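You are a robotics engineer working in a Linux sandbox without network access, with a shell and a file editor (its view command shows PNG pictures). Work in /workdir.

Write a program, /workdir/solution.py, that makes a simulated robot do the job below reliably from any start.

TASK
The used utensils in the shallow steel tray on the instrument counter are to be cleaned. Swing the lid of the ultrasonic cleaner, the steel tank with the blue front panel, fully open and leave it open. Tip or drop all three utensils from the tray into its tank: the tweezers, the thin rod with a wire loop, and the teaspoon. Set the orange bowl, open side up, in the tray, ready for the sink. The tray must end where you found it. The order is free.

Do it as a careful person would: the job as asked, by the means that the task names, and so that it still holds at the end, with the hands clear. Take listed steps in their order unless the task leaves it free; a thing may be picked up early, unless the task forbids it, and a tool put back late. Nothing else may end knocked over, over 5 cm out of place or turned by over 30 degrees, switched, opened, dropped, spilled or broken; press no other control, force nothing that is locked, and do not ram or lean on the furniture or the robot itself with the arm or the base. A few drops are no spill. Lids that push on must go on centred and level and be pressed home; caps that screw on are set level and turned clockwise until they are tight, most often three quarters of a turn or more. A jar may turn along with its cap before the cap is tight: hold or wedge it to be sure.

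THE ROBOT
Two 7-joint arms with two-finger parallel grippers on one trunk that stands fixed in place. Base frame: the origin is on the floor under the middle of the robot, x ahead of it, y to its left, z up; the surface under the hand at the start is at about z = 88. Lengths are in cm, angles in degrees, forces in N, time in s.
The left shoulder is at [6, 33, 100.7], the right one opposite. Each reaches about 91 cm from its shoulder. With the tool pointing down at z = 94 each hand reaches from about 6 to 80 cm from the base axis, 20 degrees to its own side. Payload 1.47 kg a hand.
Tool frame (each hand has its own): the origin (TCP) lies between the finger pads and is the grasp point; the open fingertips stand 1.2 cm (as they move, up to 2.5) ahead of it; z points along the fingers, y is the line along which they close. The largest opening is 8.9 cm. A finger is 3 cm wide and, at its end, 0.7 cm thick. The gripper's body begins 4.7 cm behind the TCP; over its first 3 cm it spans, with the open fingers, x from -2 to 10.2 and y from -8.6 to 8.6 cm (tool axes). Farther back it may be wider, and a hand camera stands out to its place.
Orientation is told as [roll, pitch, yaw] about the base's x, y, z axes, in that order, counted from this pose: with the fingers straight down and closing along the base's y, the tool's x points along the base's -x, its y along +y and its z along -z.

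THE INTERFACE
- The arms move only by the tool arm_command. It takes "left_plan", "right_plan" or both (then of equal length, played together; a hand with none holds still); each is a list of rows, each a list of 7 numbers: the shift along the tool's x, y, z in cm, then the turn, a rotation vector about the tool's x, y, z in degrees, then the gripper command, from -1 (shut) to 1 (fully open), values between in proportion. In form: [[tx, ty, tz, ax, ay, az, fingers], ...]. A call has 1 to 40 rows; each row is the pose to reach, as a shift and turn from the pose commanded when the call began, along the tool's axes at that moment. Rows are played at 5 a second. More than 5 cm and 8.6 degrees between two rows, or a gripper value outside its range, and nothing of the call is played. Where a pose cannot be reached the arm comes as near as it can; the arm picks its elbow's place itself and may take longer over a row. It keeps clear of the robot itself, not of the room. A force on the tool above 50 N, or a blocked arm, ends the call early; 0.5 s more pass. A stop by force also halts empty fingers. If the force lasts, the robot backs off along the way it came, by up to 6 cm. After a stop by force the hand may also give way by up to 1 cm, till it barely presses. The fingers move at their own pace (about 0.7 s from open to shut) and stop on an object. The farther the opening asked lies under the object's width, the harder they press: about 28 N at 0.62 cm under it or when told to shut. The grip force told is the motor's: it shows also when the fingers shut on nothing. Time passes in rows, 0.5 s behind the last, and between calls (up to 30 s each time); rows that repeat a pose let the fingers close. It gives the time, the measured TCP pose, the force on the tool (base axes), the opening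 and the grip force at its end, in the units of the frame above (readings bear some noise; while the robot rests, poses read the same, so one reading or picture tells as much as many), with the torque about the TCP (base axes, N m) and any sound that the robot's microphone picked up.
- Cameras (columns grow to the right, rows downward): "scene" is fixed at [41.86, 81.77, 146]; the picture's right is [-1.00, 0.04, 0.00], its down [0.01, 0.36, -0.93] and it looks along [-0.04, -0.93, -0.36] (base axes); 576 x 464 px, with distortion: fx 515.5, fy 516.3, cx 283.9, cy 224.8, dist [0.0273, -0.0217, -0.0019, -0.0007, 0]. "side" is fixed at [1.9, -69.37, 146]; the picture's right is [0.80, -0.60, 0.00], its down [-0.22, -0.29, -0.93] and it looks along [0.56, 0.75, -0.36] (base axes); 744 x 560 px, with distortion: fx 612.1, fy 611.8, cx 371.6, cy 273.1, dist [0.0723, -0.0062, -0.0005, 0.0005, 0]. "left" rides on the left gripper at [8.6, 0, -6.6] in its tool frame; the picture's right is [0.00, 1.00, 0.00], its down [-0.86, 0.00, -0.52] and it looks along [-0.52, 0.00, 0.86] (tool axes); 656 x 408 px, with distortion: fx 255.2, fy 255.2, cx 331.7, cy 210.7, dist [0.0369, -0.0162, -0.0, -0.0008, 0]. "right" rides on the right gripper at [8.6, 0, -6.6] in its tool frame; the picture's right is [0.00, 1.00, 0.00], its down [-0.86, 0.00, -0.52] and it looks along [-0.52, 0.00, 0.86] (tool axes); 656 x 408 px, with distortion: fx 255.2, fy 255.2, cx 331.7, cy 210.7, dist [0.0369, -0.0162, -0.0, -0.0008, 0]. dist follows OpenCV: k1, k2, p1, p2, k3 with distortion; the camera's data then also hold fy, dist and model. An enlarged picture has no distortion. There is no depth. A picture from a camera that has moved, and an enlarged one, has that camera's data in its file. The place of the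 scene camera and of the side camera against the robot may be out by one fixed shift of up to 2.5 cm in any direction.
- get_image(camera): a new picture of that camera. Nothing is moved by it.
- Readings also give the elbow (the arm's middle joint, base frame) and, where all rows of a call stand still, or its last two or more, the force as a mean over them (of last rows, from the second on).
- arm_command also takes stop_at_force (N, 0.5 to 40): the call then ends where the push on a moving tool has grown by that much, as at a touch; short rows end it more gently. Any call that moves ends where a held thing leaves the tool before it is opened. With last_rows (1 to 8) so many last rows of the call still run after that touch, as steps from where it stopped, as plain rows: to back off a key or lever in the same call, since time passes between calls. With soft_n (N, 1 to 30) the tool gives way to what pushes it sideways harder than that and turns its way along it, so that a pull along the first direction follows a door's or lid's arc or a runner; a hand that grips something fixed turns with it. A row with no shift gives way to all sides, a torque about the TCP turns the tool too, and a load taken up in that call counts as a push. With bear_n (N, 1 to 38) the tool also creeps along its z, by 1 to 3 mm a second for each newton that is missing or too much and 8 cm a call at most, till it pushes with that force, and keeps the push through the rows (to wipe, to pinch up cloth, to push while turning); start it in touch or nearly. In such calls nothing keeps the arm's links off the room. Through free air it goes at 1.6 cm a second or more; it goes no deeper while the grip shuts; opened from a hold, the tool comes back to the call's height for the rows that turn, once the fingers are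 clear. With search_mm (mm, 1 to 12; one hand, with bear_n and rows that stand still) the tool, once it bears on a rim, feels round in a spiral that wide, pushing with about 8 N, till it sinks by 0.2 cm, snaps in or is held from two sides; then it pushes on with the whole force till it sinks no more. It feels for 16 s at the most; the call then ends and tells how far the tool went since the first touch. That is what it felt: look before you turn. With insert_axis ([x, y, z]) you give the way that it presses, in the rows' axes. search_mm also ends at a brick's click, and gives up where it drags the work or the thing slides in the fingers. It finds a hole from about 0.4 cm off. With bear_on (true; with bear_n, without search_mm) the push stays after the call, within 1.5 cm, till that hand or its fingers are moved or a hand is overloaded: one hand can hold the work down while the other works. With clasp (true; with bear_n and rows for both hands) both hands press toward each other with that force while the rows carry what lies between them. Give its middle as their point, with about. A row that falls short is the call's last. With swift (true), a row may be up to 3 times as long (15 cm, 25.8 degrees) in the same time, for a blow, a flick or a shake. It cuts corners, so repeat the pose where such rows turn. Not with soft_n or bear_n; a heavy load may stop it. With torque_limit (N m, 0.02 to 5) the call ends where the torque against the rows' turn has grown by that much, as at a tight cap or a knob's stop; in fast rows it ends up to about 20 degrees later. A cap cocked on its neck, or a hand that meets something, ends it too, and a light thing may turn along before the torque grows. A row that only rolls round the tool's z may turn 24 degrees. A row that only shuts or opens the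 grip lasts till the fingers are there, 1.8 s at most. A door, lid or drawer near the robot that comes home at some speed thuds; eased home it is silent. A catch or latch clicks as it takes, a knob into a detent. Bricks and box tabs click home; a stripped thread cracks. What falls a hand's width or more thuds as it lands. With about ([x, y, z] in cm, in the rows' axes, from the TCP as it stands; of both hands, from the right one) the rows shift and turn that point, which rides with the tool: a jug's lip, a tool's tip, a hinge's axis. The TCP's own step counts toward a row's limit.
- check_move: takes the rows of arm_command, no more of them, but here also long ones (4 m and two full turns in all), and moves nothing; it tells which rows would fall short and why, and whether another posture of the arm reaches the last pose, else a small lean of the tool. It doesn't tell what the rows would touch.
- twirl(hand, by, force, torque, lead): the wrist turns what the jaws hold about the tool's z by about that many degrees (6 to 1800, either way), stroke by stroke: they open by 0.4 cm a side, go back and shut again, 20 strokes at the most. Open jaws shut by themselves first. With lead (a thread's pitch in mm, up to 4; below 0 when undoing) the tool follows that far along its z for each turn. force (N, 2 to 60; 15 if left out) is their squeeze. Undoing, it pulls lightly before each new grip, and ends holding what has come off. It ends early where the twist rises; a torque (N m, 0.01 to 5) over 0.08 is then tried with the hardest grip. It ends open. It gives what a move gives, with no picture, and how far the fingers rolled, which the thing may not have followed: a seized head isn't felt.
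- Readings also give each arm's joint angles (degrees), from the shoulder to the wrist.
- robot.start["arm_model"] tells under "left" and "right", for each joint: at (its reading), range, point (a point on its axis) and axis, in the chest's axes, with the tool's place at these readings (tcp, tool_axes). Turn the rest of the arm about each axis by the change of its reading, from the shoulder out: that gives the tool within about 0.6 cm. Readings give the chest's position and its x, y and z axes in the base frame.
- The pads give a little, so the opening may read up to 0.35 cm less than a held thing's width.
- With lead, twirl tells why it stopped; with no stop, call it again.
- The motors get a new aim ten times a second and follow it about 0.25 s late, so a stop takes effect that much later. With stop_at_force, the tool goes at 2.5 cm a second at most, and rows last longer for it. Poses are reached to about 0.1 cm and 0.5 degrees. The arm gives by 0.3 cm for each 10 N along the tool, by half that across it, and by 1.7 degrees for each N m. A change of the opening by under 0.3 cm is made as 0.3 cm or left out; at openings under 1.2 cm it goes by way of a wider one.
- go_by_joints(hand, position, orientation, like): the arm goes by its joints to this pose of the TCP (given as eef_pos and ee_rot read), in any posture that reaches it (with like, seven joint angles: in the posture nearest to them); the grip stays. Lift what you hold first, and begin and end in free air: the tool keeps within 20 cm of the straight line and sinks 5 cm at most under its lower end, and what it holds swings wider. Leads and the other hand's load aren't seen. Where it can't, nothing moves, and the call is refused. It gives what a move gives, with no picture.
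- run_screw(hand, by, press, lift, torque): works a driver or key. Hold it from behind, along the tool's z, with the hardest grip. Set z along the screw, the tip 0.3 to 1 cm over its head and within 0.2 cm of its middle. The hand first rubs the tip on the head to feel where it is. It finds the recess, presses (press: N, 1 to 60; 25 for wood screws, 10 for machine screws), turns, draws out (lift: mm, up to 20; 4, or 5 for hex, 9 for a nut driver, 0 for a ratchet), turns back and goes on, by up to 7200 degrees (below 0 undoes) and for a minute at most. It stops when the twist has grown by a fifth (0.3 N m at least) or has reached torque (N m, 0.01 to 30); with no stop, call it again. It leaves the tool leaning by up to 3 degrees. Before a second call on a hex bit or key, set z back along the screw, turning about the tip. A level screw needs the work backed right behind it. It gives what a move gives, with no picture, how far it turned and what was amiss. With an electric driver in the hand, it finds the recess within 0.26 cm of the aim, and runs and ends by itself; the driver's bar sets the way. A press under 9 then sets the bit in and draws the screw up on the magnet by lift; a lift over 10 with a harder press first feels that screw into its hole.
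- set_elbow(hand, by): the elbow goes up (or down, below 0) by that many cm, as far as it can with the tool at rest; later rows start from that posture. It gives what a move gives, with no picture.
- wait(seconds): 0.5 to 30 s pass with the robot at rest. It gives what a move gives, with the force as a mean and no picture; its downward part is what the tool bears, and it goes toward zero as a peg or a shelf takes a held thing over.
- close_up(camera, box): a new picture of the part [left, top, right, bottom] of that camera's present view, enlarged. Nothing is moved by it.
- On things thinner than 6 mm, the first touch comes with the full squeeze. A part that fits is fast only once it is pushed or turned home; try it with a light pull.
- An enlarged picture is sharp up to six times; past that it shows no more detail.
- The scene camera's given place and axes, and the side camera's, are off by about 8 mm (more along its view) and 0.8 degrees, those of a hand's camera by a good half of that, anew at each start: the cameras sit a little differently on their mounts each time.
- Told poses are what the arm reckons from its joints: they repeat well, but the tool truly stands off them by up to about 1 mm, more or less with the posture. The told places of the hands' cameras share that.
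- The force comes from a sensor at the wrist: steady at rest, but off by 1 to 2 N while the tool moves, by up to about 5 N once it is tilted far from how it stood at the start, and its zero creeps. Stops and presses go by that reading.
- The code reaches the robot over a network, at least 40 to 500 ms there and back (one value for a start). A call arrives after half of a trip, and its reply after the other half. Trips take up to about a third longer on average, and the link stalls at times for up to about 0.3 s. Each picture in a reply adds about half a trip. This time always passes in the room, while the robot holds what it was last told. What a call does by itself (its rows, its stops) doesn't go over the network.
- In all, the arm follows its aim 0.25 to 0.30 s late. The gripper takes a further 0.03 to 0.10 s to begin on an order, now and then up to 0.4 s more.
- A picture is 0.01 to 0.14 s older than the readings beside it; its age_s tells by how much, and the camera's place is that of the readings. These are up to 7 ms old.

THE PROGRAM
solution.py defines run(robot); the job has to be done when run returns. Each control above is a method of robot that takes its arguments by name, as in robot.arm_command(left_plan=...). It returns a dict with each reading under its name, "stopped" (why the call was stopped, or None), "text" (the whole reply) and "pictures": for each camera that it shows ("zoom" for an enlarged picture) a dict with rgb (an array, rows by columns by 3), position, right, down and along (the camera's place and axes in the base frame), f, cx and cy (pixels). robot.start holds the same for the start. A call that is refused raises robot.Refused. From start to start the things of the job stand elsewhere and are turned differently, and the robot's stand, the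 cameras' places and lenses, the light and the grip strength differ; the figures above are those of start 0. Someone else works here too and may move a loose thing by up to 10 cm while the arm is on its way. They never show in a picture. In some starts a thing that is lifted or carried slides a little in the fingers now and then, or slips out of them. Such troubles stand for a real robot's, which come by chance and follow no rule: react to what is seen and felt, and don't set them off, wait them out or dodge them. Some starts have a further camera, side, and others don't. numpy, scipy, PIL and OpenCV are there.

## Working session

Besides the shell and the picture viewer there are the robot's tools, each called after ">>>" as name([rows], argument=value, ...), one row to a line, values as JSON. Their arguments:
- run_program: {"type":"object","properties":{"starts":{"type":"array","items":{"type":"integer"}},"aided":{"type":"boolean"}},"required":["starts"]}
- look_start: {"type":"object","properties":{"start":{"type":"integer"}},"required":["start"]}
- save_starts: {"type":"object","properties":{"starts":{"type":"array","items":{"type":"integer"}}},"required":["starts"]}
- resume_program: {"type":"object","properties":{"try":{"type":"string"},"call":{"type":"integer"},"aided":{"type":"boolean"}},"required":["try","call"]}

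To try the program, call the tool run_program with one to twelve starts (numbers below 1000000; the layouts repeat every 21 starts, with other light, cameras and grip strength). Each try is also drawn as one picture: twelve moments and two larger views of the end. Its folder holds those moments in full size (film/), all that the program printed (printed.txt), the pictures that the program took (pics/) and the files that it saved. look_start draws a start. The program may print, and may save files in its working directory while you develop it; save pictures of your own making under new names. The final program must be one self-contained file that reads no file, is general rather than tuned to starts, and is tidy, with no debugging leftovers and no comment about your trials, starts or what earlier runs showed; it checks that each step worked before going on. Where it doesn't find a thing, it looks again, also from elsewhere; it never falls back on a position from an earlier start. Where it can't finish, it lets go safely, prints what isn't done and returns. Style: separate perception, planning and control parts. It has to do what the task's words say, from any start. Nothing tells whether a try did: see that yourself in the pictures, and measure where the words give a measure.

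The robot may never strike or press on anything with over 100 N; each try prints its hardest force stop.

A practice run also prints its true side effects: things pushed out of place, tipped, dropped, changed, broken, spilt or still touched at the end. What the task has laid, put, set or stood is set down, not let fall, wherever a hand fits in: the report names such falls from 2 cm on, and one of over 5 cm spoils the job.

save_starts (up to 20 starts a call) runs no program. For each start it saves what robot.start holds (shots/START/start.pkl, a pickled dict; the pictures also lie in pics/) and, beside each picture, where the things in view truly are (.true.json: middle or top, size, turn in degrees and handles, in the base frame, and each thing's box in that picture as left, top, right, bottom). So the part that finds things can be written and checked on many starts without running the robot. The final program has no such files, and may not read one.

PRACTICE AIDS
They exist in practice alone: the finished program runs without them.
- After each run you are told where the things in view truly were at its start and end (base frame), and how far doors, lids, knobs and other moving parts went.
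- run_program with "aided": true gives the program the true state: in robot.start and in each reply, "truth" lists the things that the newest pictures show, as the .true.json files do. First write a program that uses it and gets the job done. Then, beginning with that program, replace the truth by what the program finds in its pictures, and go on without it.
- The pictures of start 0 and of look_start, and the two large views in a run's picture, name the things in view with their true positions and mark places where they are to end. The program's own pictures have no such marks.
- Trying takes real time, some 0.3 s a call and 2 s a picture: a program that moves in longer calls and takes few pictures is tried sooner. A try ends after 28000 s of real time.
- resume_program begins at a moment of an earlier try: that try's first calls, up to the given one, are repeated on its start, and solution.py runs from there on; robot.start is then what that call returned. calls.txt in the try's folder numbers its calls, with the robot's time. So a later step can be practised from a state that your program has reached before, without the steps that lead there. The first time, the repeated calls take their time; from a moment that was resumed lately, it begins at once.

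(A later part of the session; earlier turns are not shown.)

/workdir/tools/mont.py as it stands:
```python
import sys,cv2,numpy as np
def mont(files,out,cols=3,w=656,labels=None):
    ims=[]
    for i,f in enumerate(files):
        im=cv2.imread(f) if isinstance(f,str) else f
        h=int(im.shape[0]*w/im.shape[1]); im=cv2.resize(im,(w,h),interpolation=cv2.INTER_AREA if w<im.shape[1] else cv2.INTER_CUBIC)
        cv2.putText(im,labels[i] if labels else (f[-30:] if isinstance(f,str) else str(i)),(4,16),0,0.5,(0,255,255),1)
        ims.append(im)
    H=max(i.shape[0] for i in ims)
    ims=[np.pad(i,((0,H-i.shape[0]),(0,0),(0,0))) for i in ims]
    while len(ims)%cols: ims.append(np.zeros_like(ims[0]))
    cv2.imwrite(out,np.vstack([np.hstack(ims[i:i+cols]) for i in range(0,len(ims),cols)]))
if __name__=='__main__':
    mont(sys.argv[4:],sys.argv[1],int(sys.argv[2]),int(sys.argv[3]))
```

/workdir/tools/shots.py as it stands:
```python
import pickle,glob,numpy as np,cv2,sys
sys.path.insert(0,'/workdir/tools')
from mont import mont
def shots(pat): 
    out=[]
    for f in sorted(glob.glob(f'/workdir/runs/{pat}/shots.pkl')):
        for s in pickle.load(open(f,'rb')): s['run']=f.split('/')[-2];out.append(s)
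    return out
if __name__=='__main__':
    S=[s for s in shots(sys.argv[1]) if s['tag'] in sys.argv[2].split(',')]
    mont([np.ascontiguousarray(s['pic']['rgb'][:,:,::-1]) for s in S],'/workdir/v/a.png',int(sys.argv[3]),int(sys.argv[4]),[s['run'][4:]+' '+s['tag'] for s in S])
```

>>> run_program(starts=[42,43,44,45,46,47,48,49], aided=true)

```text
start 42: the program ran to its end; ended at 275 s after 125 calls; force stops 0; side effects: dirty tray was dropped, not set down; picture: runs/014_start42/film.png
truly, at the start (base frame, cm): ultrasonic cleaner lid middle [57.9, -5.0, 106.5], turned to -0.0 degrees (shut 0.0, open 100.0); used tweezers middle [36.5, -5.0, 88.8], turned 93.0 degrees; ultrasonic cleaner middle [58.0, -5.0, 97.0], turned -90.0 degrees; used extractor middle [31.5, -5.0, 88.7], turned 93.0 degrees; teaspoon middle [29.5, -5.0, 89.1], turned 90.0 degrees; orange mask bowl middle [38.6, 15.1, 90.6], turned -147.0 degrees; used instrument tray middle [34.0, -5.0, 89.2], turned 90.0 degrees; ultrasonic cleaner minutes dial middle [48.7, 3.0, 93.0], turned to 0.0 degrees (shut 0.0, open 120.0); ultrasonic cleaner start button middle [49.6, -14.0, 93.0], slid to -0.0 (shut 0.0, open 0.2)
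truly, at the end (base frame, cm): ultrasonic cleaner lid middle [68.0, -5.0, 115.1], turned to 100.0 degrees (shut 0.0, open 100.0); used tweezers middle [56.7, -5.0, 97.8], turned 93.0 degrees; ultrasonic cleaner middle [58.0, -5.0, 97.0], turned -90.0 degrees; used extractor middle [57.8, -4.9, 97.7], turned 92.0 degrees; teaspoon middle [59.9, -6.1, 98.1], turned 101.0 degrees; orange mask bowl middle [39.0, -5.3, 91.0], turned -149.0 degrees; used instrument tray middle [39.0, -5.3, 89.2], turned 88.0 degrees; tweezers pouch middle [41.0, 39.0, 88.5], turned -90.0 degrees; pouch sealer seconds dial middle [49.5, 57.3, 93.8], turned to 0.0 degrees (shut 0.0, open 120.0); extractor pouch middle [41.0, 50.0, 88.5], turned -86.0 degrees; tap spout middle [70.7, -59.0, 113.0], turned to 0.0 degrees (shut 0.0, open 60.0); ultrasonic cleaner start button middle [49.6, -14.0, 93.0], slid to -0.0 (shut 0.0, open 0.2)
truly, parts that move: ultrasonic cleaner lid turns from 0 (shut) to 100 (open) degrees: -0 at the start, -0 to 100 on the way, 100 at the end; ultrasonic cleaner minutes dial turns from 0 (shut) to 120 (open) degrees: 0 at the start, 0 to 0 on the way, 0 at the end; ultrasonic cleaner start button slides from 0 (shut) to 2 (open) mm: -0 at the start, -0 to -0 on the way, -0 at the end; tap spout turns from 0 (shut) to 60 (open) degrees: 0 at the start, 0 to 0 on the way, 0 at the end; pouch sealer seconds dial turns from 0 (shut) to 120 (open) degrees: 0 at the start, 0 to 0 on the way, 0 at the end; instrument counter tray door turns from 0 (shut) to 100 (open) degrees: 0 at the start, 0 to 0 on the way, 0 at the end
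Trying again, since the held thing slipped out of the fingers.
Trying again, since the held thing slipped out of the fingers.

start 43: the program ran to its end; ended at 214 s after 98 calls; force stops 0; side effects: none; picture: runs/014_start43/film.png
truly, at the start (base frame, cm): ultrasonic cleaner lid middle [61.7, -8.7, 106.5], turned to -0.0 degrees (shut 0.0, open 100.0); used tweezers middle [41.5, -5.0, 88.8], turned 93.0 degrees; ultrasonic cleaner middle [61.8, -8.7, 97.0], turned -97.0 degrees; used extractor middle [36.5, -5.0, 88.7], turned 93.0 degrees; teaspoon middle [34.5, -5.0, 89.1], turned 90.0 degrees; orange mask bowl middle [35.1, 15.5, 90.6], turned 46.0 degrees; used instrument tray middle [39.0, -5.0, 89.2], turned 90.0 degrees; ultrasonic cleaner minutes dial middle [53.4, 0.3, 93.0], turned to 0.0 degrees (shut 0.0, open 120.0)
truly, at the end (base frame, cm): ultrasonic cleaner lid middle [71.7, -9.8, 115.1], turned to 100.0 degrees (shut 0.0, open 100.0); used tweezers middle [64.1, -8.7, 97.8], turned 68.0 degrees; ultrasonic cleaner middle [61.8, -8.7, 97.0], turned -97.0 degrees; used extractor middle [59.7, -8.4, 97.7], turned 90.0 degrees; teaspoon middle [62.2, -8.7, 98.1], turned 84.0 degrees; orange mask bowl middle [38.9, -5.0, 91.0], turned 48.0 degrees; used instrument tray middle [39.0, -5.0, 89.2], turned 90.0 degrees; tweezers pouch middle [46.0, 39.0, 88.5], turned -90.0 degrees; extractor pouch middle [46.0, 50.0, 88.5], turned -86.0 degrees; pouch sealer seconds dial middle [54.5, 57.3, 93.8], turned to 0.0 degrees (shut 0.0, open 120.0); ultrasonic cleaner start button middle [52.4, -16.7, 93.0], slid to -0.0 (shut 0.0, open 0.2)
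truly, parts that move: ultrasonic cleaner lid turns from 0 (shut) to 100 (open) degrees: -0 at the start, -0 to 100 on the way, 100 at the end; ultrasonic cleaner minutes dial turns from 0 (shut) to 120 (open) degrees: 0 at the start, 0 to 0 on the way, 0 at the end; ultrasonic cleaner start button slides from 0 (shut) to 2 (open) mm: -0 at the start, -0 to -0 on the way, -0 at the end; pouch sealer seconds dial turns from 0 (shut) to 120 (open) degrees: 0 at the start, 0 to 0 on the way, 0 at the end; disinfectant spray trigger turns from 0 (shut) to 20 (open) degrees: -0 at the start, -0 to -0 on the way, -0 at the end; instrument counter tray door turns from 0 (shut) to 100 (open) degrees: 0 at the start, 0 to 0 on the way, 0 at the end; instrument counter pouch top drawer slides from 0 (shut) to 368 (open) mm: 0 at the start, 0 to 0 on the way, 0 at the end

start 44: the program ran to its end; ended at 215 s after 97 calls; force stops 0; side effects: none; picture: runs/014_start44/film.png
truly, at the start (base frame, cm): ultrasonic cleaner lid middle [57.6, -2.3, 106.5], turned to -0.0 degrees (shut 0.0, open 100.0); used tweezers middle [36.5, -5.0, 88.8], turned 93.0 degrees; ultrasonic cleaner middle [57.7, -2.3, 97.0], turned -82.0 degrees; used extractor middle [31.5, -5.0, 88.7], turned 93.0 degrees; teaspoon middle [29.5, -5.0, 89.1], turned 90.0 degrees; orange mask bowl middle [32.8, 16.6, 90.6], turned -11.0 degrees; used instrument tray middle [34.0, -5.0, 89.2], turned 90.0 degrees; ultrasonic cleaner minutes dial middle [47.4, 4.4, 93.0], turned to 0.0 degrees (shut 0.0, open 120.0); ultrasonic cleaner start button middle [50.6, -12.3, 93.0], slid to -0.0 (shut 0.0, open 0.2)
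truly, at the end (base frame, cm): ultrasonic cleaner lid middle [67.6, -1.0, 115.1], turned to 100.0 degrees (shut 0.0, open 100.0); used tweezers middle [58.3, -1.4, 97.8], turned 131.0 degrees; ultrasonic cleaner middle [57.7, -2.3, 97.0], turned -82.0 degrees; used extractor middle [56.7, -2.2, 98.4], turned 98.0 degrees; teaspoon middle [60.4, -2.7, 98.2], turned 67.0 degrees; orange mask bowl middle [33.9, -5.4, 91.0], turned -14.0 degrees; used instrument tray middle [34.0, -5.0, 89.2], turned 90.0 degrees; tweezers pouch middle [41.0, 39.0, 88.5], turned -90.0 degrees; pouch sealer seconds dial middle [49.5, 57.3, 93.8], turned to 0.0 degrees (shut 0.0, open 120.0); extractor pouch middle [41.0, 50.0, 88.5], turned -86.0 degrees; tap spout middle [70.7, -59.0, 113.0], turned to 0.0 degrees (shut 0.0, open 60.0); ultrasonic cleaner start button middle [50.5, -12.3, 93.0], slid to -0.0 (shut 0.0, open 0.2); disinfectant spray trigger middle [76.1, 37.0, 106.0], turned to -0.0 degrees (shut 0.0, open 20.0)
truly, parts that move: ultrasonic cleaner lid turns from 0 (shut) to 100 (open) degrees: -0 at the start, -0 to 100 on the way, 100 at the end; ultrasonic cleaner minutes dial turns from 0 (shut) to 120 (open) degrees: 0 at the start, 0 to 0 on the way, 0 at the end; ultrasonic cleaner start button slides from 0 (shut) to 2 (open) mm: -0 at the start, -0 to -0 on the way, -0 at the end; tap spout turns from 0 (shut) to 60 (open) degrees: 0 at the start, 0 to 0 on the way, 0 at the end; disinfectant spray trigger turns from 0 (shut) to 20 (open) degrees: -0 at the start, -0 to -0 on the way, -0 at the end; pouch sealer seconds dial turns from 0 (shut) to 120 (open) degrees: 0 at the start, 0 to 0 on the way, 0 at the end; instrument counter tray door turns from 0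 (shut) to 100 (open) degrees: 0 at the start, 0 to 0 on the way, 0 at the end; instrument counter pouch top drawer slides from 0 (shut) to 368 (open) mm: 0 at the start, 0 to 0 on the way, 0 at the end

start 45: the program ran to its end; ended at 227 s after 96 calls; force stops 0; side effects: none; picture: runs/014_start45/film.png
truly, at the start (base frame, cm): ultrasonic cleaner lid middle [58.2, -0.2, 106.5], turned to -0.0 degrees (shut 0.0, open 100.0); used tweezers middle [36.5, -5.0, 88.8], turned 93.0 degrees; ultrasonic cleaner middle [58.2, -0.3, 97.0], turned -161.0 degrees; used extractor middle [31.5, -5.0, 88.7], turned 93.0 degrees; teaspoon middle [29.5, -5.0, 89.1], turned 90.0 degrees; orange mask bowl middle [40.7, 24.7, 90.6], turned -164.0 degrees; used instrument tray middle [34.0, -5.0, 89.2], turned 90.0 degrees
truly, at the end (base frame, cm): ultrasonic cleaner lid middle [61.5, -9.7, 115.1], turned to 100.0 degrees (shut 0.0, open 100.0); used tweezers middle [58.9, -1.7, 97.8], turned -133.0 degrees; ultrasonic cleaner middle [58.2, -0.3, 97.0], turned -161.0 degrees; used extractor middle [57.9, 1.3, 97.7], turned -158.0 degrees; teaspoon middle [58.1, 3.1, 98.1], turned -161.0 degrees; orange mask bowl middle [33.8, -4.8, 91.0], turned -166.0 degrees; used instrument tray middle [34.0, -5.0, 89.2], turned 90.0 degrees; tweezers pouch middle [41.0, 39.0, 88.5], turned -90.0 degrees; pouch sealer seconds dial middle [49.5, 57.3, 93.8], turned to 0.0 degrees (shut 0.0, open 120.0); extractor pouch middle [41.0, 50.0, 88.5], turned -86.0 degrees; tap spout middle [70.7, -59.0, 113.0], turned to 0.0 degrees (shut 0.0, open 60.0); disinfectant spray trigger middle [76.1, 37.0, 106.0], turned to -0.0 degrees (shut 0.0, open 20.0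)
truly, parts that move: ultrasonic cleaner lid turns from 0 (shut) to 100 (open) degrees: -0 at the start, -0 to 100 on the way, 100 at the end; ultrasonic cleaner start button slides from 0 (shut) to 2 (open) mm: -0 at the start, -0 to -0 on the way, -0 at the end; ultrasonic cleaner minutes dial turns from 0 (shut) to 120 (open) degrees: 0 at the start, 0 to 0 on the way, 0 at the end; pouch sealer seconds dial turns from 0 (shut) to 120 (open) degrees: 0 at the start, 0 to 0 on the way, 0 at the end; disinfectant spray trigger turns from 0 (shut) to 20 (open) degrees: -0 at the start, -0 to -0 on the way, -0 at the end; tap spout turns from 0 (shut) to 60 (open) degrees: 0 at the start, 0 to 0 on the way, 0 at the end; instrument counter tray door turns from 0 (shut) to 100 (open) degrees: 0 at the start, 0 to 0 on the way, 0 at the end; instrument counter pouch top drawer slides from 0 (shut) to 368 (open) mm: 0 at the start, 0 to 0 on the way, 0 at the end

start 46: the program ran to its end; ended at 212 s after 99 calls; force stops 0; side effects: none; picture: runs/014_start46/film.png
truly, at the start (base frame, cm): ultrasonic cleaner lid middle [54.3, -7.4, 106.5], turned to -0.0 degrees (shut 0.0, open 100.0); used tweezers middle [36.5, 0.0, 88.8], turned 93.0 degrees; ultrasonic cleaner middle [54.4, -7.5, 97.0], turned -103.0 degrees; used extractor middle [31.5, 0.0, 88.7], turned 93.0 degrees; teaspoon middle [29.5, 0.0, 89.1], turned 90.0 degrees; orange mask bowl middle [40.2, 22.2, 90.6], turned 53.0 degrees; used instrument tray middle [34.0, 0.0, 89.2], turned 90.0 degrees; ultrasonic cleaner start button middle [44.2, -14.3, 93.0], slid to -0.0 (shut 0.0, open 0.2); ultrasonic cleaner minutes dial middle [47.2, 2.5, 93.0], turned to 0.0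 degrees (shut 0.0, open 120.0)
truly, at the end (base frame, cm): ultrasonic cleaner lid middle [64.1, -9.8, 115.1], turned to 100.0 degrees (shut 0.0, open 100.0); used tweezers middle [53.9, -6.3, 97.8], turned 47.0 degrees; ultrasonic cleaner middle [54.4, -7.5, 97.0], turned -103.0 degrees; used extractor middle [52.3, -7.0, 98.6], turned 78.0 degrees; teaspoon middle [54.1, -7.1, 99.0], turned 142.0 degrees; orange mask bowl middle [33.9, -0.1, 91.0], turned 52.0 degrees; used instrument tray middle [34.0, 0.0, 89.2], turned 90.0 degrees; tweezers pouch middle [41.0, 44.0, 88.5], turned -90.0 degrees; tap spout middle [70.7, -54.0, 113.0], turned to 0.0 degrees (shut 0.0, open 60.0); ultrasonic cleaner start button middle [44.2, -14.3, 93.0], slid to -0.0 (shut 0.0, open 0.2); extractor pouch middle [41.0, 55.0, 88.5], turned -86.0 degrees; pouch sealer seconds dial middle [49.5, 62.3, 93.8], turned to 0.0 degrees (shut 0.0, open 120.0); measuring jug middle [64.6, 25.6, 95.5], turned -170.0 degrees; disinfectant spray trigger middle [76.0, 42.0, 106.0], turned to -0.0 degrees (shut 0.0, open 20.0)
truly, parts that move: ultrasonic cleaner lid turns from 0 (shut) to 100 (open) degrees: -0 at the start, -0 to 100 on the way, 100 at the end; ultrasonic cleaner start button slides from 0 (shut) to 2 (open) mm: -0 at the start, -0 to -0 on the way, -0 at the end; ultrasonic cleaner minutes dial turns from 0 (shut) to 120 (open) degrees: 0 at the start, 0 to 0 on the way, 0 at the end; pouch sealer seconds dial turns from 0 (shut) to 120 (open) degrees: 0 at the start, 0 to 0 on the way, 0 at the end; disinfectant spray trigger turns from 0 (shut) to 20 (open) degrees: -0 at the start, -0 to -0 on the way, -0 at the end; tap spout turns from 0 (shut) to 60 (open) degrees: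 0 at the start, 0 to 0 on the way, 0 at the end; instrument counter tray door turns from 0 (shut) to 100 (open) degrees: 0 at the start, 0 to 0 on the way, 0 at the end; instrument counter pouch top drawer slides from 0 (shut) to 368 (open) mm: 0 at the start, 0 to 0 on the way, 0 at the end

start 47: the program ran to its end; ended at 229 s after 108 calls; force stops 0; side effects: none; picture: runs/014_start47/film.png
truly, at the start (base frame, cm): ultrasonic cleaner lid middle [58.8, -2.5, 106.5], turned to -0.0 degrees (shut 0.0, open 100.0); used tweezers middle [36.5, -5.0, 88.8], turned 93.0 degrees; ultrasonic cleaner middle [58.8, -2.6, 97.0], turned -176.0 degrees; used extractor middle [31.5, -5.0, 88.7], turned 93.0 degrees; teaspoon middle [29.5, -5.0, 89.1], turned 90.0 degrees; orange mask bowl middle [37.2, 20.3, 90.6], turned -113.0 degrees; used instrument tray middle [34.0, -5.0, 89.2], turned 90.0 degrees; ultrasonic cleaner start button middle [49.3, 5.2, 93.0], slid to -0.0 (shut 0.0, open 0.2)
truly, at the end (base frame, cm): ultrasonic cleaner lid middle [59.5, -12.5, 115.1], turned to 100.0 degrees (shut 0.0, open 100.0); used tweezers middle [58.6, -4.2, 97.8], turned 177.0 degrees; ultrasonic cleaner middle [58.8, -2.6, 97.0], turned -176.0 degrees; used extractor middle [58.9, -2.7, 97.7], turned 174.0 degrees; teaspoon middle [57.7, -0.3, 98.1], turned 173.0 degrees; orange mask bowl middle [34.2, -5.1, 91.0], turned -115.0 degrees; used instrument tray middle [34.2, -5.1, 89.2], turned 90.0 degrees; tweezers pouch middle [41.0, 39.0, 88.5], turned -90.0 degrees; pouch sealer seconds dial middle [49.5, 57.3, 93.8], turned to 0.0 degrees (shut 0.0, open 120.0); extractor pouch middle [41.0, 50.0, 88.5], turned -86.0 degrees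; tap spout middle [70.7, -59.0, 113.0], turned to 0.0 degrees (shut 0.0, open 60.0); disinfectant spray trigger middle [76.1, 37.0, 106.0], turned to -0.0 degrees (shut 0.0, open 20.0)
truly, parts that move: ultrasonic cleaner lid turns from 0 (shut) to 100 (open) degrees: -0 at the start, -0 to 100 on the way, 100 at the end; ultrasonic cleaner start button slides from 0 (shut) to 2 (open) mm: -0 at the start, -0 to -0 on the way, -0 at the end; pouch sealer seconds dial turns from 0 (shut) to 120 (open) degrees: 0 at the start, 0 to 0 on the way, 0 at the end; disinfectant spray trigger turns from 0 (shut) to 20 (open) degrees: -0 at the start, -0 to -0 on the way, -0 at the end; ultrasonic cleaner minutes dial turns from 0 (shut) to 120 (open) degrees: 0 at the start, 0 to 0 on the way, 0 at the end; tap spout turns from 0 (shut) to 60 (open) degrees: 0 at the start, 0 to 0 on the way, 0 at the end; instrument counter tray door turns from 0 (shut) to 100 (open) degrees: 0 at the start, 0 to 0 on the way, 0 at the end; instrument counter pouch top drawer slides from 0 (shut) to 368 (open) mm: 0 at the start, 0 to 0 on the way, 0 at the end
Trying again, since the fingers missed the teaspoon.

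start 48: the program ran to its end; ended at 274 s after 109 calls; force stops 0; side effects: none; picture: runs/014_start48/film.png
truly, at the start (base frame, cm): ultrasonic cleaner lid middle [57.3, -4.4, 106.5], turned to -0.0 degrees (shut 0.0, open 100.0); used tweezers middle [41.5, -5.0, 88.8], turned 93.0 degrees; ultrasonic cleaner middle [57.4, -4.4, 97.0], turned -93.0 degrees; used extractor middle [36.5, -5.0, 88.7], turned 93.0 degrees; teaspoon middle [34.5, -5.0, 89.1], turned 90.0 degrees; orange mask bowl middle [40.9, 22.1, 90.6], turned 116.0 degrees; used instrument tray middle [39.0, -5.0, 89.2], turned 90.0 degrees; ultrasonic cleaner start button middle [48.6, -13.0, 93.0], slid to -0.0 (shut 0.0, open 0.2); ultrasonic cleaner minutes dial middle [48.5, 4.1, 93.0], turned to 0.0 degrees (shut 0.0, open 120.0)
truly, at the end (base frame, cm): ultrasonic cleaner lid middle [67.3, -4.9, 115.1], turned to 100.0 degrees (shut 0.0, open 100.0); used tweezers middle [56.5, -3.9, 97.8], turned 92.0 degrees; ultrasonic cleaner middle [57.4, -4.4, 97.0], turned -93.0 degrees; used extractor middle [57.4, -4.4, 97.7], turned 88.0 degrees; teaspoon middle [62.2, -5.9, 98.2], turned 97.0 degrees; orange mask bowl middle [39.0, -5.2, 91.0], turned 116.0 degrees; used instrument tray middle [39.1, -5.0, 89.2], turned 90.0 degrees; tweezers pouch middle [46.0, 39.0, 88.5], turned -90.0 degrees; extractor pouch middle [46.0, 50.0, 88.5], turned -86.0 degrees; pouch sealer seconds dial middle [54.5, 57.3, 93.8], turned to 0.0 degrees (shut 0.0, open 120.0); ultrasonic cleaner start button middle [48.6, -13.0, 93.0], slid to -0.0 (shut 0.0, open 0.2)
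truly, parts that move: ultrasonic cleaner lid turns from 0 (shut) to 100 (open) degrees: -0 at the start, -0 to 100 on the way, 100 at the end; ultrasonic cleaner start button slides from 0 (shut) to 2 (open) mm: -0 at the start, -0 to -0 on the way, -0 at the end; ultrasonic cleaner minutes dial turns from 0 (shut) to 120 (open) degrees: 0 at the start, 0 to 0 on the way, 0 at the end; pouch sealer seconds dial turns from 0 (shut) to 120 (open) degrees: 0 at the start, 0 to 0 on the way, 0 at the end; instrument counter tray door turns from 0 (shut) to 100 (open) degrees: 0 at the start, 0 to 0 on the way, 0 at the end; instrument counter pouch top drawer slides from 0 (shut) to 368 (open) mm: 0 at the start, 0 to 0 on the way, 0 at the end; disinfectant spray trigger turns from 0 (shut) to 20 (open) degrees: -0 at the start, -0 to -0 on the way, -0 at the end; instrument counter pouch second drawer slides from 0 (shut) to 368 (open) mm: 0 at the start, 0 to 0 on the way, 0 at the end
Trying again, since the fingers missed the tweezers.

start 49: the program ran to its end; ended at 277 s after 123 calls; force stops 0; side effects: none; picture: runs/014_start49/film.png
truly, at the start (base frame, cm): ultrasonic cleaner lid middle [51.6, -8.3, 106.5], turned to -0.0 degrees (shut 0.0, open 100.0); used tweezers middle [36.5, -5.0, 88.8], turned 93.0 degrees; ultrasonic cleaner middle [51.7, -8.3, 97.0], turned -91.0 degrees; used extractor middle [31.5, -5.0, 88.7], turned 93.0 degrees; teaspoon middle [29.5, -5.0, 89.1], turned 90.0 degrees; orange mask bowl middle [32.7, 20.6, 90.6], turned -151.0 degrees; used instrument tray middle [34.0, -5.0, 89.2], turned 90.0 degrees; ultrasonic cleaner minutes dial middle [42.5, -0.2, 93.0], turned to 0.0 degrees (shut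 0.0, open 120.0); ultrasonic cleaner start button middle [43.2, -17.2, 93.0], slid to -0.0 (shut 0.0, open 0.2)
truly, at the end (base frame, cm): ultrasonic cleaner lid middle [61.7, -8.4, 115.1], turned to 100.0 degrees (shut 0.0, open 100.0); used tweezers middle [52.5, -8.5, 97.8], turned 79.0 degrees; ultrasonic cleaner middle [51.7, -8.3, 97.0], turned -91.0 degrees; used extractor middle [47.4, -8.7, 97.7], turned 107.0 degrees; teaspoon middle [51.3, -8.1, 98.1], turned 83.0 degrees; orange mask bowl middle [33.8, -4.9, 91.0], turned -156.0 degrees; used instrument tray middle [34.0, -5.0, 89.2], turned 90.0 degrees; tweezers pouch middle [41.0, 39.0, 88.5], turned -90.0 degrees; ultrasonic cleaner start button middle [43.2, -17.2, 93.0], slid to -0.0 (shut 0.0, open 0.2); pouch sealer seconds dial middle [49.5, 57.3, 93.8], turned to 0.0 degrees (shut 0.0, open 120.0); extractor pouch middle [41.0, 50.0, 88.5], turned -86.0 degrees; tap spout middle [70.7, -59.0, 113.0], turned to 0.0 degrees (shut 0.0, open 60.0); disinfectant spray trigger middle [76.1, 37.0, 106.0], turned to -0.0 degrees (shut 0.0, open 20.0)
truly, parts that move: ultrasonic cleaner lid turns from 0 (shut) to 100 (open) degrees: -0 at the start, -0 to 100 on the way, 100 at the end; ultrasonic cleaner minutes dial turns from 0 (shut) to 120 (open) degrees: 0 at the start, 0 to 0 on the way, 0 at the end; ultrasonic cleaner start button slides from 0 (shut) to 2 (open) mm: -0 at the start, -0 to -0 on the way, -0 at the end; tap spout turns from 0 (shut) to 60 (open) degrees: 0 at the start, 0 to 0 on the way, 0 at the end; pouch sealer seconds dial turns from 0 (shut) to 120 (open) degrees: 0 at the start, 0 to 0 on the way, 0 at the end; disinfectant spray trigger turns from 0 (shut) to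 20 (open) degrees: -0 at the start, -0 to -0 on the way, -0 at the end; instrument counter tray door turns from 0 (shut) to 100 (open) degrees: 0 at the start, 0 to 0 on the way, 0 at the end; instrument counter pouch top drawer slides from 0 (shut) to 368 (open) mm: 0 at the start, 0 to 0 on the way, 0 at the end
Trying again, since the held thing slipped out of the fingers.
```

```bash
cd /workdir; f=runs/014_start42/log.txt; n=$(grep -n "SAY" $f | head -1 | cut -d: -f1); sed -n "$((n-16)),$((n+42))p" $f | sed 's/ q \[[^]]*\]//' | cut -c1-150; grep -n "tray \[" $f
```

```text
  #27 71.7 r 13 [34.3, -4.37, 106.03] [0, 0, -90] F [0.1, -0.5, -0.1] g 8.87 
  #28 close_up right [232, 40, 426, 265]
SEE find_tray ('Tray', [34.14, -5.23, 88.0], 89.8) [0.74 0.68 0.41]
SEE find_utensils [('rod', [31.5, -5.0, 88.4], 93.0), ('tweezers', [36.5, -5.0, 88.4], 93.0), ('teaspoon', [29.5, -5.0, 88.4], 90.0)] []
  #29 77.2 r 2 [34.29, -4.39, 106.02] [0, 0, -90] F [-0.1, -0.1, 0.1] g 2.03 
  #30 78.7 r 3 [36.7, -7.81, 99.83] [0, 0, -87] F [0.2, 0.0, 0.1] g 2.03 
  #31 close_up right [311, 74, 371, 225]
SEE follow_utensil ('tweezers', [36.5, -5.0, 88.4], 93.0) []
  #32 80.5 r 4 [36.43, -4.91, 95.37] [0, 0, -87] F [-0.1, 0.1, 0.1] g 2.03 
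  #33 83.1 r 9 [36.53, -5.04, 91.21] [0, 0, -87] F [0.0, -0.1, 0.0] g 2.03 
  #34 85.1 r 9 [36.55, -5.02, 90.92] [0, 0, -87] F [-0.1, -0.1, 0.6] g 2.03 stopped in row 6 (right hand): the force on the tool changed by as much as
  #35 86.0 r 1 [36.54, -5.02, 91.02] [0, 0, -87] F [0.1, -0.1, 0.3] g 2.03 
  #36 87.4 r 2 [36.54, -5.02, 91.0] [0, 0, -87] F [0.1, -0.1, 0.3] g 0.99 
  #37 89.0 r 5 [36.49, -5.03, 95.37] [0, 0, -87] F [-0.3, -0.3, -0.1] g 0.0 stopped in row 5 (right hand): the held thing left the tool; the commanded
      truth used tweezers [33.1, -6.0, 88.9] 96.0 90 None
  #38 90.1 r 2 [36.47, -5.11, 99.35] [0, 0, -87] F [-0.2, -0.2, 0.1] g 0.0 
SAY Trying again, since the held thing slipped out of the fingers.
  #39 91.7 r 3 [34.1, -4.56, 106.12] [0, 0, -90] F [0.1, -0.3, 0.4] g 0.0 
  #40 93.4 r 2 [34.13, -4.56, 106.04] [0, 0, -90] F [0.0, -0.1, 0.1] g 8.87 
  #41 close_up right [234, 43, 426, 266]
SEE find_tray ('Tray', [34.14, -4.78, 88.0], 90.0) [0.7  0.67 0.53]
SEE find_utensils [('rod', [31.4, -5.0, 88.4], 94.0), ('tweezers', [33.1, -6.0, 88.4], 96.0), ('teaspoon', [29.5, -5.0, 88.4], 90.0)] []
  #42 101.4 r 2 [34.13, -4.56, 106.04] [0, 0, -90] F [0.0, -0.1, 0.0] g 1.65 
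  #43 102.8 r 3 [33.86, -11.75, 99.82] [0, 0, -84] F [-0.3, -0.2, 0.1] g 1.65 
  #44 close_up right [310, 16, 370, 192]
SEE follow_utensil ('tweezers', [33.1, -6.0, 88.4], 96.0) []
  #45 104.7 r 4 [33.57, -8.98, 95.33] [0, 0, -84] F [-0.3, -0.2, 0.6] g 1.65 
  #46 107.2 r 9 [33.6, -8.98, 91.35] [0, 0, -84] F [0.0, 0.1, 0.3] g 1.65 
  #47 109.4 r 10 [33.63, -8.96, 90.93] [0, 0, -84] F [-0.3, -0.2, 0.8] g 1.65 stopped in row 7 (right hand): the force on the tool changed by as much 
  #48 110.3 r 1 [33.61, -8.99, 91.05] [0, 0, -84] F [0.1, 0.0, 0.3] g 1.65 
  #49 111.7 r 2 [33.62, -8.98, 91.05] [0, 0, -84] F [0.0, -0.2, 0.3] g 0.81 
      truth used tweezers [33.3, -6.0, 89.1] 96.0 92 None
  #50 113.5 r 5 [33.58, -9.0, 95.47] [0, 0, -84] F [-0.1, -0.3, -0.1] g 0.81 
      truth used tweezers [33.2, -6.0, 93.5] 96.0 92 None
  #51 118.6 r 19 [57.57, -7.83, 114.21] [11, 6, -90] F [0.3, -0.2, 0.5] g 0.81 
      truth used tweezers [57.9, -4.6, 112.6] 91.0 81 None
  #52 122.8 r 17 [57.55, -7.7, 105.85] [10, 6, -89] F [-0.2, -0.5, 0.0] g 0.81 
      truth used tweezers [57.8, -4.5, 104.2] 91.0 81 None
  #53 124.1 r 2 [57.6, -7.8, 105.89] [10, 6, -89] F [-0.1, -0.4, 0.4] g 2.99 
      truth used tweezers [56.8, -5.0, 97.8] 93.0 0 None
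  #54 125.4 r 3 [57.69, -7.7, 113.92] [10, 6, -90] F [-0.1, -0.3, 0.2] g 2.99 
  #55 128.2 r 9 [34.11, -4.25, 105.93] [0, 0, -90] F [0.0, 0.0, 0.2] g 2.99 
  #56 130.0 r 2 [34.13, -4.24, 105.94] [0, 0, -90] F [0.1, -0.1, 0.2] g 8.84 
  #57 close_up right [232, 40, 426, 266]
SEE find_tray ('Tray', [34.23, -5.31, 88.0], 89.6) [0.71 0.53 0.3 ]
SEE find_utensils [('rod', [31.4, -5.0, 88.4], 93.0), ('teaspoon', [29.5, -5.0, 88.4], 90.0)] []
  #58 135.2 r 2 [34.13, -4.24, 105.94] [0, 0, -90] F [0.0, -0.1, 0.2] g 1.25 
  #59 136.7 r 3 [32.87, -10.27, 99.92] [-6, 0, -87] F [-0.1, 0.0, 0.2] g 1.25 
  #60 close_up right [315, 2, 375, 208]
SEE follow_utensil ('rod', [31.4, -5.0, 88.4], 93.0) []
  #61 138.6 r 4 [32.24, -7.45, 95.4] [-6, 0, -87] F [-0.1, -0.4, 0.0] g 1.25 
  #62 141.2 r 9 [31.86, -7.45, 91.41] [-6, 0, -87] F [-0.1, -0.1, 0.4] g 1.25 
  #63 143.2 r 10 [31.81, -7.46, 91.02] [-6, 0, -87] F [-0.4, -0.3, 0.5] g 1.25 stopped in row 7 (right hand): the force on the tool changed by as much
  #64 144.2 r 1 [31.82, -7.46, 91.12] [-6, 0, -87] F [-0.1, -0.2, 0.1] g 1.25 
  #65 145.5 r 2 [31.82, -7.46, 91.12] [-6, 0, -87] F [0.0, 0.0, 0.0] g 0.61 
  #66 147.5 r 5 [32.26, -7.47, 95.56] [-6, 0, -87] F [-0.1, -0.1, 0.0] g 0.61 
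      truth used extractor [31.9, -5.0, 93.1] 93.0 1 None
      truth teaspoon [29.3, -5.0, 89.1] 90.0 13 None
  #67 152.2 r 17 [57.48, -7.64, 114.26] [11, 6, -89] F [0.1, -0.6, 0.2] g 0.61 
7:      truth used instrument tray [34.0, -5.0, 89.2] 90.0 0 None
119:      truth used instrument tray [34.5, -5.0, 89.2] 90.0 0 None
125:      truth used instrument tray [35.2, -5.0, 89.5] 90.0 2 None
128:      truth used instrument tray [33.7, -5.0, 93.7] 90.0 2 None
135:      truth used instrument tray [63.5, -4.5, 111.9] 88.0 8 None
138:      truth used instrument tray [63.4, -4.4, 110.8] 88.0 7 None
145:      truth used instrument tray [62.7, -4.6, 114.2] 89.0 4 None
153:      truth used instrument tray [40.6, -5.0, 103.2] 90.0 5 None
156:      truth used instrument tray [39.0, -5.3, 89.2] 88.0 0 None
```

```bash
cd /workdir; for s in 47 48 49; do f=runs/014_start$s/log.txt; n=$(grep -n "SAY" $f | head -1 | cut -d: -f1); echo == $s; sed -n "$((n-14)),$((n+3))p" $f | sed 's/ q \[[^]]*\]//' | cut -c1-140; done
```

```text
== 47
SEE find_utensils [('rod', [31.5, -5.0, 88.4], 93.0), ('teaspoon', [29.5, -5.0, 88.4], 90.0)] []
  #45 107.5 l 2 [34.29, -5.54, 106.11] [0, 0, 90] F [-0.1, 0.1, 0.1] g 2.24 
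  #46 109.1 l 4 [25.5, -2.08, 99.75] [-20, 0, 90] F [-0.2, 1.1, 0.3] g 2.24 
  #47 close_up left [294, 19, 356, 244]
SEE follow_utensil ('teaspoon', [29.5, -5.0, 88.4], 90.0) []
  #48 110.7 l 4 [27.15, -4.95, 95.65] [-20, 0, 90] F [-0.1, 1.0, 0.5] g 2.2 
  #49 112.7 l 9 [27.96, -4.95, 93.28] [-20, 0, 90] F [-0.1, 1.1, 0.3] g 2.24 stopped in row 7 (left hand): the force on the tool changed by 
      truth used extractor [31.7, -5.1, 88.7] 93.0 0 None
      truth teaspoon [29.7, -5.1, 89.1] 90.0 0 None
      truth used instrument tray [34.2, -5.1, 89.2] 90.0 0 None
  #50 113.5 l 1 [27.85, -4.93, 93.44] [-20, 0, 90] F [0.1, 1.0, 0.3] g 2.24 
  #51 115.0 l 2 [27.9, -4.9, 93.41] [-20, 0, 90] F [-0.1, 1.0, 0.3] g 0.0 
  #52 116.2 l 2 [27.9, -4.91, 93.4] [-20, 0, 90] F [-0.2, 1.0, 0.4] g 2.2 
  #53 118.0 l 5 [25.79, -4.92, 99.06] [-20, 0, 90] F [-0.1, 1.0, 0.5] g 2.2 
SAY Trying again, since the fingers missed the teaspoon.
  #54 119.7 l 4 [34.36, -5.57, 105.85] [0, 0, 90] F [0.0, -0.1, -0.1] g 2.2 
  #55 121.1 l 2 [34.42, -5.52, 105.91] [0, 0, 90] F [-0.2, 0.0, 0.0] g 8.89 
  #56 close_up left [227, 32, 425, 263]
== 48
  #28 close_up right [237, 34, 430, 262]
SEE find_tray ('Tray', [39.15, -5.2, 88.0], 89.7) [0.68 0.65 0.3 ]
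SEE find_utensils [('teaspoon', [34.5, -5.0, 88.4], 90.0), ('rod', [36.5, -5.0, 88.4], 93.0), ('tweezers', [41.5, -5.0, 88.4], 93.0)] []
  #29 86.4 r 2 [39.29, -4.26, 106.02] [0, 0, -90] F [-0.5, 0.2, 0.5] g 2.03 
  #30 88.3 r 3 [40.5, -7.89, 99.95] [6, 0, -87] F [-0.2, -0.1, 0.1] g 2.03 
  #31 close_up right [315, 64, 375, 217]
SEE follow_utensil ('tweezers', [41.5, -5.0, 88.4], 93.0) []
  #32 90.9 r 4 [40.8, -5.01, 95.5] [6, 0, -87] F [-0.4, 0.5, 0.0] g 1.99 
      truth used tweezers [40.3, -7.7, 88.8] 93.0 0 None
  #33 93.9 r 9 [41.25, -5.06, 91.85] [6, 0, -87] F [-0.4, 0.1, 0.6] g 2.03 stopped in row 9 (right hand): the force on the tool changed by a
  #34 95.1 r 1 [41.23, -5.05, 91.95] [6, 0, -87] F [-0.3, 0.2, 0.2] g 1.99 
  #35 96.8 r 2 [41.21, -5.05, 91.93] [6, 0, -87] F [0.3, 0.0, 0.3] g 0.0 
  #36 98.6 r 2 [41.21, -5.05, 91.93] [6, 0, -87] F [0.1, 0.0, 0.1] g 1.99 
  #37 100.6 r 5 [40.54, -5.04, 97.89] [6, 0, -87] F [-0.4, 0.2, 0.5] g 1.99 
SAY Trying again, since the fingers missed the tweezers.
  #38 102.3 r 3 [39.22, -4.57, 106.03] [0, 0, -90] F [-0.3, 0.3, 0.1] g 1.99 
  #39 104.3 r 2 [39.25, -4.59, 106.0] [0, 0, -90] F [-0.3, 0.5, 0.2] g 8.89 
  #40 close_up right [235, 32, 430, 261]
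== 49
  #80 187.2 l 2 [32.95, 22.64, 110.03] [0, 0, -90] F [0.5, -0.2, 0.1] g 3.6 
  #81 191.9 l 19 [26.23, 16.84, 102.54] [-12, 0, 120] F [0.1, -0.1, -0.2] g 3.6 
  #82 get_image left
SEE follow_bowl ('Bowl', [32.73, 20.44, 88.0], 0.0, 0) []
  #83 194.0 l 4 [27.22, 17.2, 97.16] [-12, 0, 120] F [0.4, -0.6, 0.1] g 3.6 
  #84 get_image left
SEE follow_bowl ('Bowl', [32.72, 20.38, 88.0], 0.0, 0) []
  #85 196.9 l 8 [27.81, 17.61, 93.7] [-12, 0, 120] F [0.5, 0.2, -0.1] g 3.6 
  #86 198.6 l 2 [27.82, 17.62, 93.75] [-12, 0, 120] F [0.9, 0.4, 2.1] g 0.64 
      truth orange mask bowl [32.6, 20.4, 90.7] -152.0 0 None
  #87 200.8 l 6 [27.81, 17.51, 97.65] [-12, 0, 120] F [0.2, -0.3, -0.3] g 0.0 stopped in row 6 (left hand): the held thing left the tool; th
      truth orange mask bowl [32.8, 20.7, 90.6] -155.0 0 None
  #88 202.4 l 2 [27.81, 17.51, 97.64] [-12, 0, 120] F [0.4, -0.3, -0.2] g 3.6 
  #89 204.6 l 7 [26.68, 16.85, 103.55] [-12, 0, 120] F [0.3, 0.2, -0.3] g 3.6 
SAY Trying again, since the held thing slipped out of the fingers.
  #90 206.4 l 4 [32.71, 18.25, 109.94] [0, 0, 90] F [-0.1, 0.0, -0.2] g 3.6 
  #91 208.0 l 2 [32.7, 18.25, 109.95] [0, 0, 90] F [0.0, -0.4, 0.1] g 8.88 
  #92 get_image left
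```

```bash
cd /workdir; f=runs/014_start42/log.txt; sed -n "106,160p" $f | sed 's/ q \[[^]]*\]//' | cut -c1-130;  grep -n "SEE find_tray\|SEE follow_ut" runs/014_start47/log.txt | cut -c1-100
```

```text
  #70 159.3 r 3 [57.35, -7.65, 114.2] [11, 5, -89] F [-0.1, -0.4, 0.0] g 2.99 
  #71 162.0 r 9 [34.26, -4.65, 105.94] [0, 0, -91] F [0.1, -0.1, 0.0] g 2.99 
  #72 163.8 r 2 [34.26, -4.65, 105.98] [0, 0, -91] F [0.1, -0.1, -0.1] g 8.87 
  #73 close_up right [233, 44, 426, 267]
SEE find_tray ('Tray', [34.19, -5.35, 88.0], 90.1) [0.69 0.67 0.5 ]
SEE find_utensils [('teaspoon', [29.3, -5.0, 88.4], 90.0)] []
  #74 167.8 r 2 [34.26, -4.65, 105.98] [0, 0, -91] F [0.1, -0.1, -0.2] g 2.23 
  #75 169.4 r 4 [25.41, -7.8, 99.75] [20, 0, -90] F [-0.1, -0.5, -0.1] g 2.23 
  #76 close_up right [294, 33, 367, 241]
SEE follow_utensil ('teaspoon', [29.3, -5.0, 88.4], 90.0) []
  #77 171.3 r 4 [26.89, -4.85, 95.65] [20, 0, -90] F [0.0, -0.4, 0.2] g 2.23 
  #78 173.8 r 9 [28.29, -4.94, 91.64] [20, 0, -90] F [-0.2, -0.3, 0.2] g 2.23 
      truth teaspoon [29.7, -5.0, 89.1] 90.0 13 None
      truth used instrument tray [34.5, -5.0, 89.2] 90.0 0 None
  #79 176.5 r 9 [28.44, -4.86, 90.95] [20, 0, -90] F [-0.2, -0.5, 0.4] g 2.23 stopped in row 9 (right hand): the force on the tool
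      truth teaspoon [29.9, -5.0, 89.1] 90.0 13 None
  #80 177.4 r 1 [28.43, -4.86, 91.06] [20, 0, -90] F [-0.1, -0.4, 0.1] g 2.23 
  #81 179.0 r 2 [28.42, -4.86, 91.07] [20, 0, -90] F [-0.1, -1.5, 0.7] g 0.84 
      truth teaspoon [29.5, -4.9, 89.4] 83.0 108 None
      truth used instrument tray [35.2, -5.0, 89.5] 90.0 2 None
  #82 180.8 r 5 [26.82, -4.9, 95.25] [20, 0, -90] F [0.0, -0.6, -1.8] g 0.84 
      truth teaspoon [28.0, -5.0, 93.6] 83.0 108 None
      truth used instrument tray [33.7, -5.0, 93.7] 90.0 2 None
  #83 185.5 r 18 [57.03, -4.54, 114.4] [10, 6, -90] F [-7.6, -0.8, -1.4] g 0.81 
      truth ultrasonic cleaner lid [71.7, -5.0, 114.4] None None 100.0
      truth used tweezers [58.2, -5.0, 98.9] 93.0 8 None
      truth ultrasonic cleaner [59.3, -5.0, 97.9] -90.0 8 None
      truth used extractor [59.4, -4.9, 98.6] 91.0 8 None
      truth teaspoon [57.9, -4.4, 112.6] 81.0 98 None
      truth used instrument tray [63.5, -4.5, 111.9] 88.0 8 None
  #84 187.4 r 17 [56.91, -4.41, 112.29] [10, 6, -90] F [-7.4, -2.3, -1.1] g 0.75 stopped in row 5 (right hand): the held thing lef
      truth teaspoon [57.7, -4.2, 110.5] 82.0 104 None
      truth used instrument tray [63.4, -4.4, 110.8] 88.0 7 None
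  #85 188.6 r 2 [56.17, -4.73, 116.01] [10, 6, -90] F [-6.9, -0.2, -1.8] g 0.72 
      truth ultrasonic cleaner lid [70.0, -5.0, 114.8] None None 100.0
      truth used tweezers [57.5, -5.0, 98.4] 93.0 4 None
      truth ultrasonic cleaner [58.7, -5.0, 97.5] -90.0 4 None
      truth used extractor [58.7, -4.9, 98.2] 91.0 4 None
      truth teaspoon [56.9, -4.5, 114.2] 82.0 93 None
      truth used instrument tray [62.7, -4.6, 114.2] 89.0 4 None
SAY Trying again, since the held thing slipped out of the fingers.
  #86 190.8 r 7 [34.46, -4.93, 105.83] [0, 0, -90] F [0.2, -0.2, -1.9] g 0.72 
      truth ultrasonic cleaner lid [68.0, -5.0, 115.1] None None 100.0
      truth used tweezers [56.7, -5.0, 97.8] 93.0 0 None
      truth ultrasonic cleaner [58.0, -5.0, 97.0] -90.0 0 None
      truth used extractor [57.9, -4.9, 97.7] 91.0 0 None
      truth teaspoon [34.9, -5.0, 104.0] 82.0 83 None
      truth used instrument tray [40.6, -5.0, 103.2] 90.0 5 None
  #87 192.6 r 2 [34.49, -4.83, 105.93] [1, 0, -90] F [0.1, -0.3, 0.2] g 8.87  ('heard', 'thud')
      truth teaspoon [39.5, -4.6, 89.1] 54.0 18 None
      truth used instrument tray [39.0, -5.3, 89.2] 88.0 0 None
  #88 close_up right [227, 40, 421, 266]
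SEE find_tray ('Tray', [39.2, -5.18, 88.0], 87.9) [0.69 0.67 0.42]
SEE find_utensils [('teaspoon', [39.5, -4.6, 88.4], 54.0)] []
  #89 195.5 r 2 [34.5, -4.84, 105.92] [1, 0, -90] F [0.0, -0.2, 0.0] g 1.65 
16:SEE find_tray ('Tray', [34.25, -5.02, 88.0], 90.0) [0.77 0.35 0.35]
45:SEE find_tray ('Tray', [34.14, -4.96, 88.0], 90.0) [0.71 0.71 0.38]
50:SEE follow_utensil ('tweezers', [36.5, -5.0, 88.4], 93.0) []
68:SEE find_tray ('Tray', [34.31, -4.88, 88.0], 89.6) [0.72 0.71 0.6 ]
73:SEE follow_utensil ('teaspoon', [29.5, -5.0, 88.4], 90.0) []
87:SEE find_tray ('Tray', [34.33, -4.87, 88.0], 91.1) [0.73 0.73 0.61]
92:SEE follow_utensil ('teaspoon', [29.7, -5.1, 88.4], 90.0) []
112:SEE find_tray ('Tray', [34.38, -4.87, 88.0], 90.6) [0.75 0.64 0.33]
117:SEE follow_utensil ('rod', [33.7, -5.3, 88.4], 74.0) []
```

```bash
cd /workdir; python3 tools/shots.py '010*' 'held,tank' 4 400; grep -h -B3 -A1 "teaspoon \[.*9[3-4]\.[0-9]\]" runs/014_start4[3-9]/log.txt | grep -v "truth used" | sed 's/ q \[[^]]*\]//' | cut -c1-100
```

```text
      truth teaspoon [34.8, -5.0, 89.1] 90.0 10 None
  #54 119.0 r 5 [36.05, -5.48, 95.57] [-12, 0, -90] F [0.0, 0.3, -0.4] g 0.73 
      truth teaspoon [35.7, -5.0, 93.5] 90.0 10 None
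  #55 124.3 r 20 [61.35, -9.23, 114.18] [11, 6, -96] F [0.5, 0.2, 0.2] g 0.73 
--
      truth teaspoon [30.1, -5.0, 89.4] 79.0 68 None
  #53 118.0 r 5 [31.96, -4.97, 95.61] [-20, 0, -90] F [0.1, 0.3, -0.3] g 0.32 
      truth teaspoon [31.6, -5.1, 93.6] 79.0 68 None
  #54 122.8 r 17 [56.22, -2.21, 114.84] [12, 5, -80] F [0.0, -0.1, 0.2] g 0.32 
--
      truth teaspoon [29.6, -5.0, 89.1] 85.0 6 None
  #53 125.1 l 5 [32.03, -4.89, 95.74] [20, 0, 90] F [0.0, -0.2, -0.5] g 0.59 
      truth teaspoon [31.3, -5.0, 93.4] 83.0 8 None
  #54 131.5 l 24 [57.04, 0.9, 114.56] [9, 8, -160] F [0.2, -0.1, -0.4] g 0.59 
--
      truth teaspoon [29.7, 0.0, 89.1] 86.0 11 None
  #54 116.6 r 5 [32.0, 0.02, 95.57] [-20, 0, -90] F [0.8, 0.4, 0.3] g 0.65 
      truth teaspoon [31.3, 0.0, 93.3] 86.0 11 None
  #55 121.3 r 17 [53.97, -7.14, 114.71] [9, 8, -102] F [0.3, 0.2, -0.2] g 0.65 
--
      truth teaspoon [30.2, -5.1, 89.4] 79.0 68 None
  #65 135.8 l 5 [32.24, -5.01, 95.58] [20, 0, 90] F [-0.2, -0.5, -0.1] g 0.32 
      truth teaspoon [31.8, -5.1, 93.5] 78.0 69 None
  #66 141.6 l 22 [57.85, -1.13, 114.84] [8, 10, -176] F [-0.2, 0.8, 0.9] g 0.32 
--
      truth teaspoon [35.0, -5.1, 89.4] 79.0 67 None
  #65 162.5 r 5 [37.0, -4.92, 95.55] [-20, 0, -90] F [-0.3, 0.6, 0.0] g 0.31 
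      truth teaspoon [36.6, -5.1, 93.6] 79.0 67 None
  #66 167.2 r 16 [56.76, -4.36, 114.78] [10, 6, -92] F [-0.4, -0.1, -0.2] g 0.31 
--
      truth teaspoon [29.7, -5.0, 89.1] 86.0 6 None
  #53 125.7 r 5 [31.98, -4.91, 95.65] [-20, 0, -90] F [-0.5, -0.6, -0.9] g 0.32 
      truth teaspoon [31.5, -5.1, 93.5] 79.0 68 None
  #54 129.8 r 14 [50.78, -8.01, 113.04] [0, 0, -91] F [-0.1, -0.4, -0.4] g 0.32 
```

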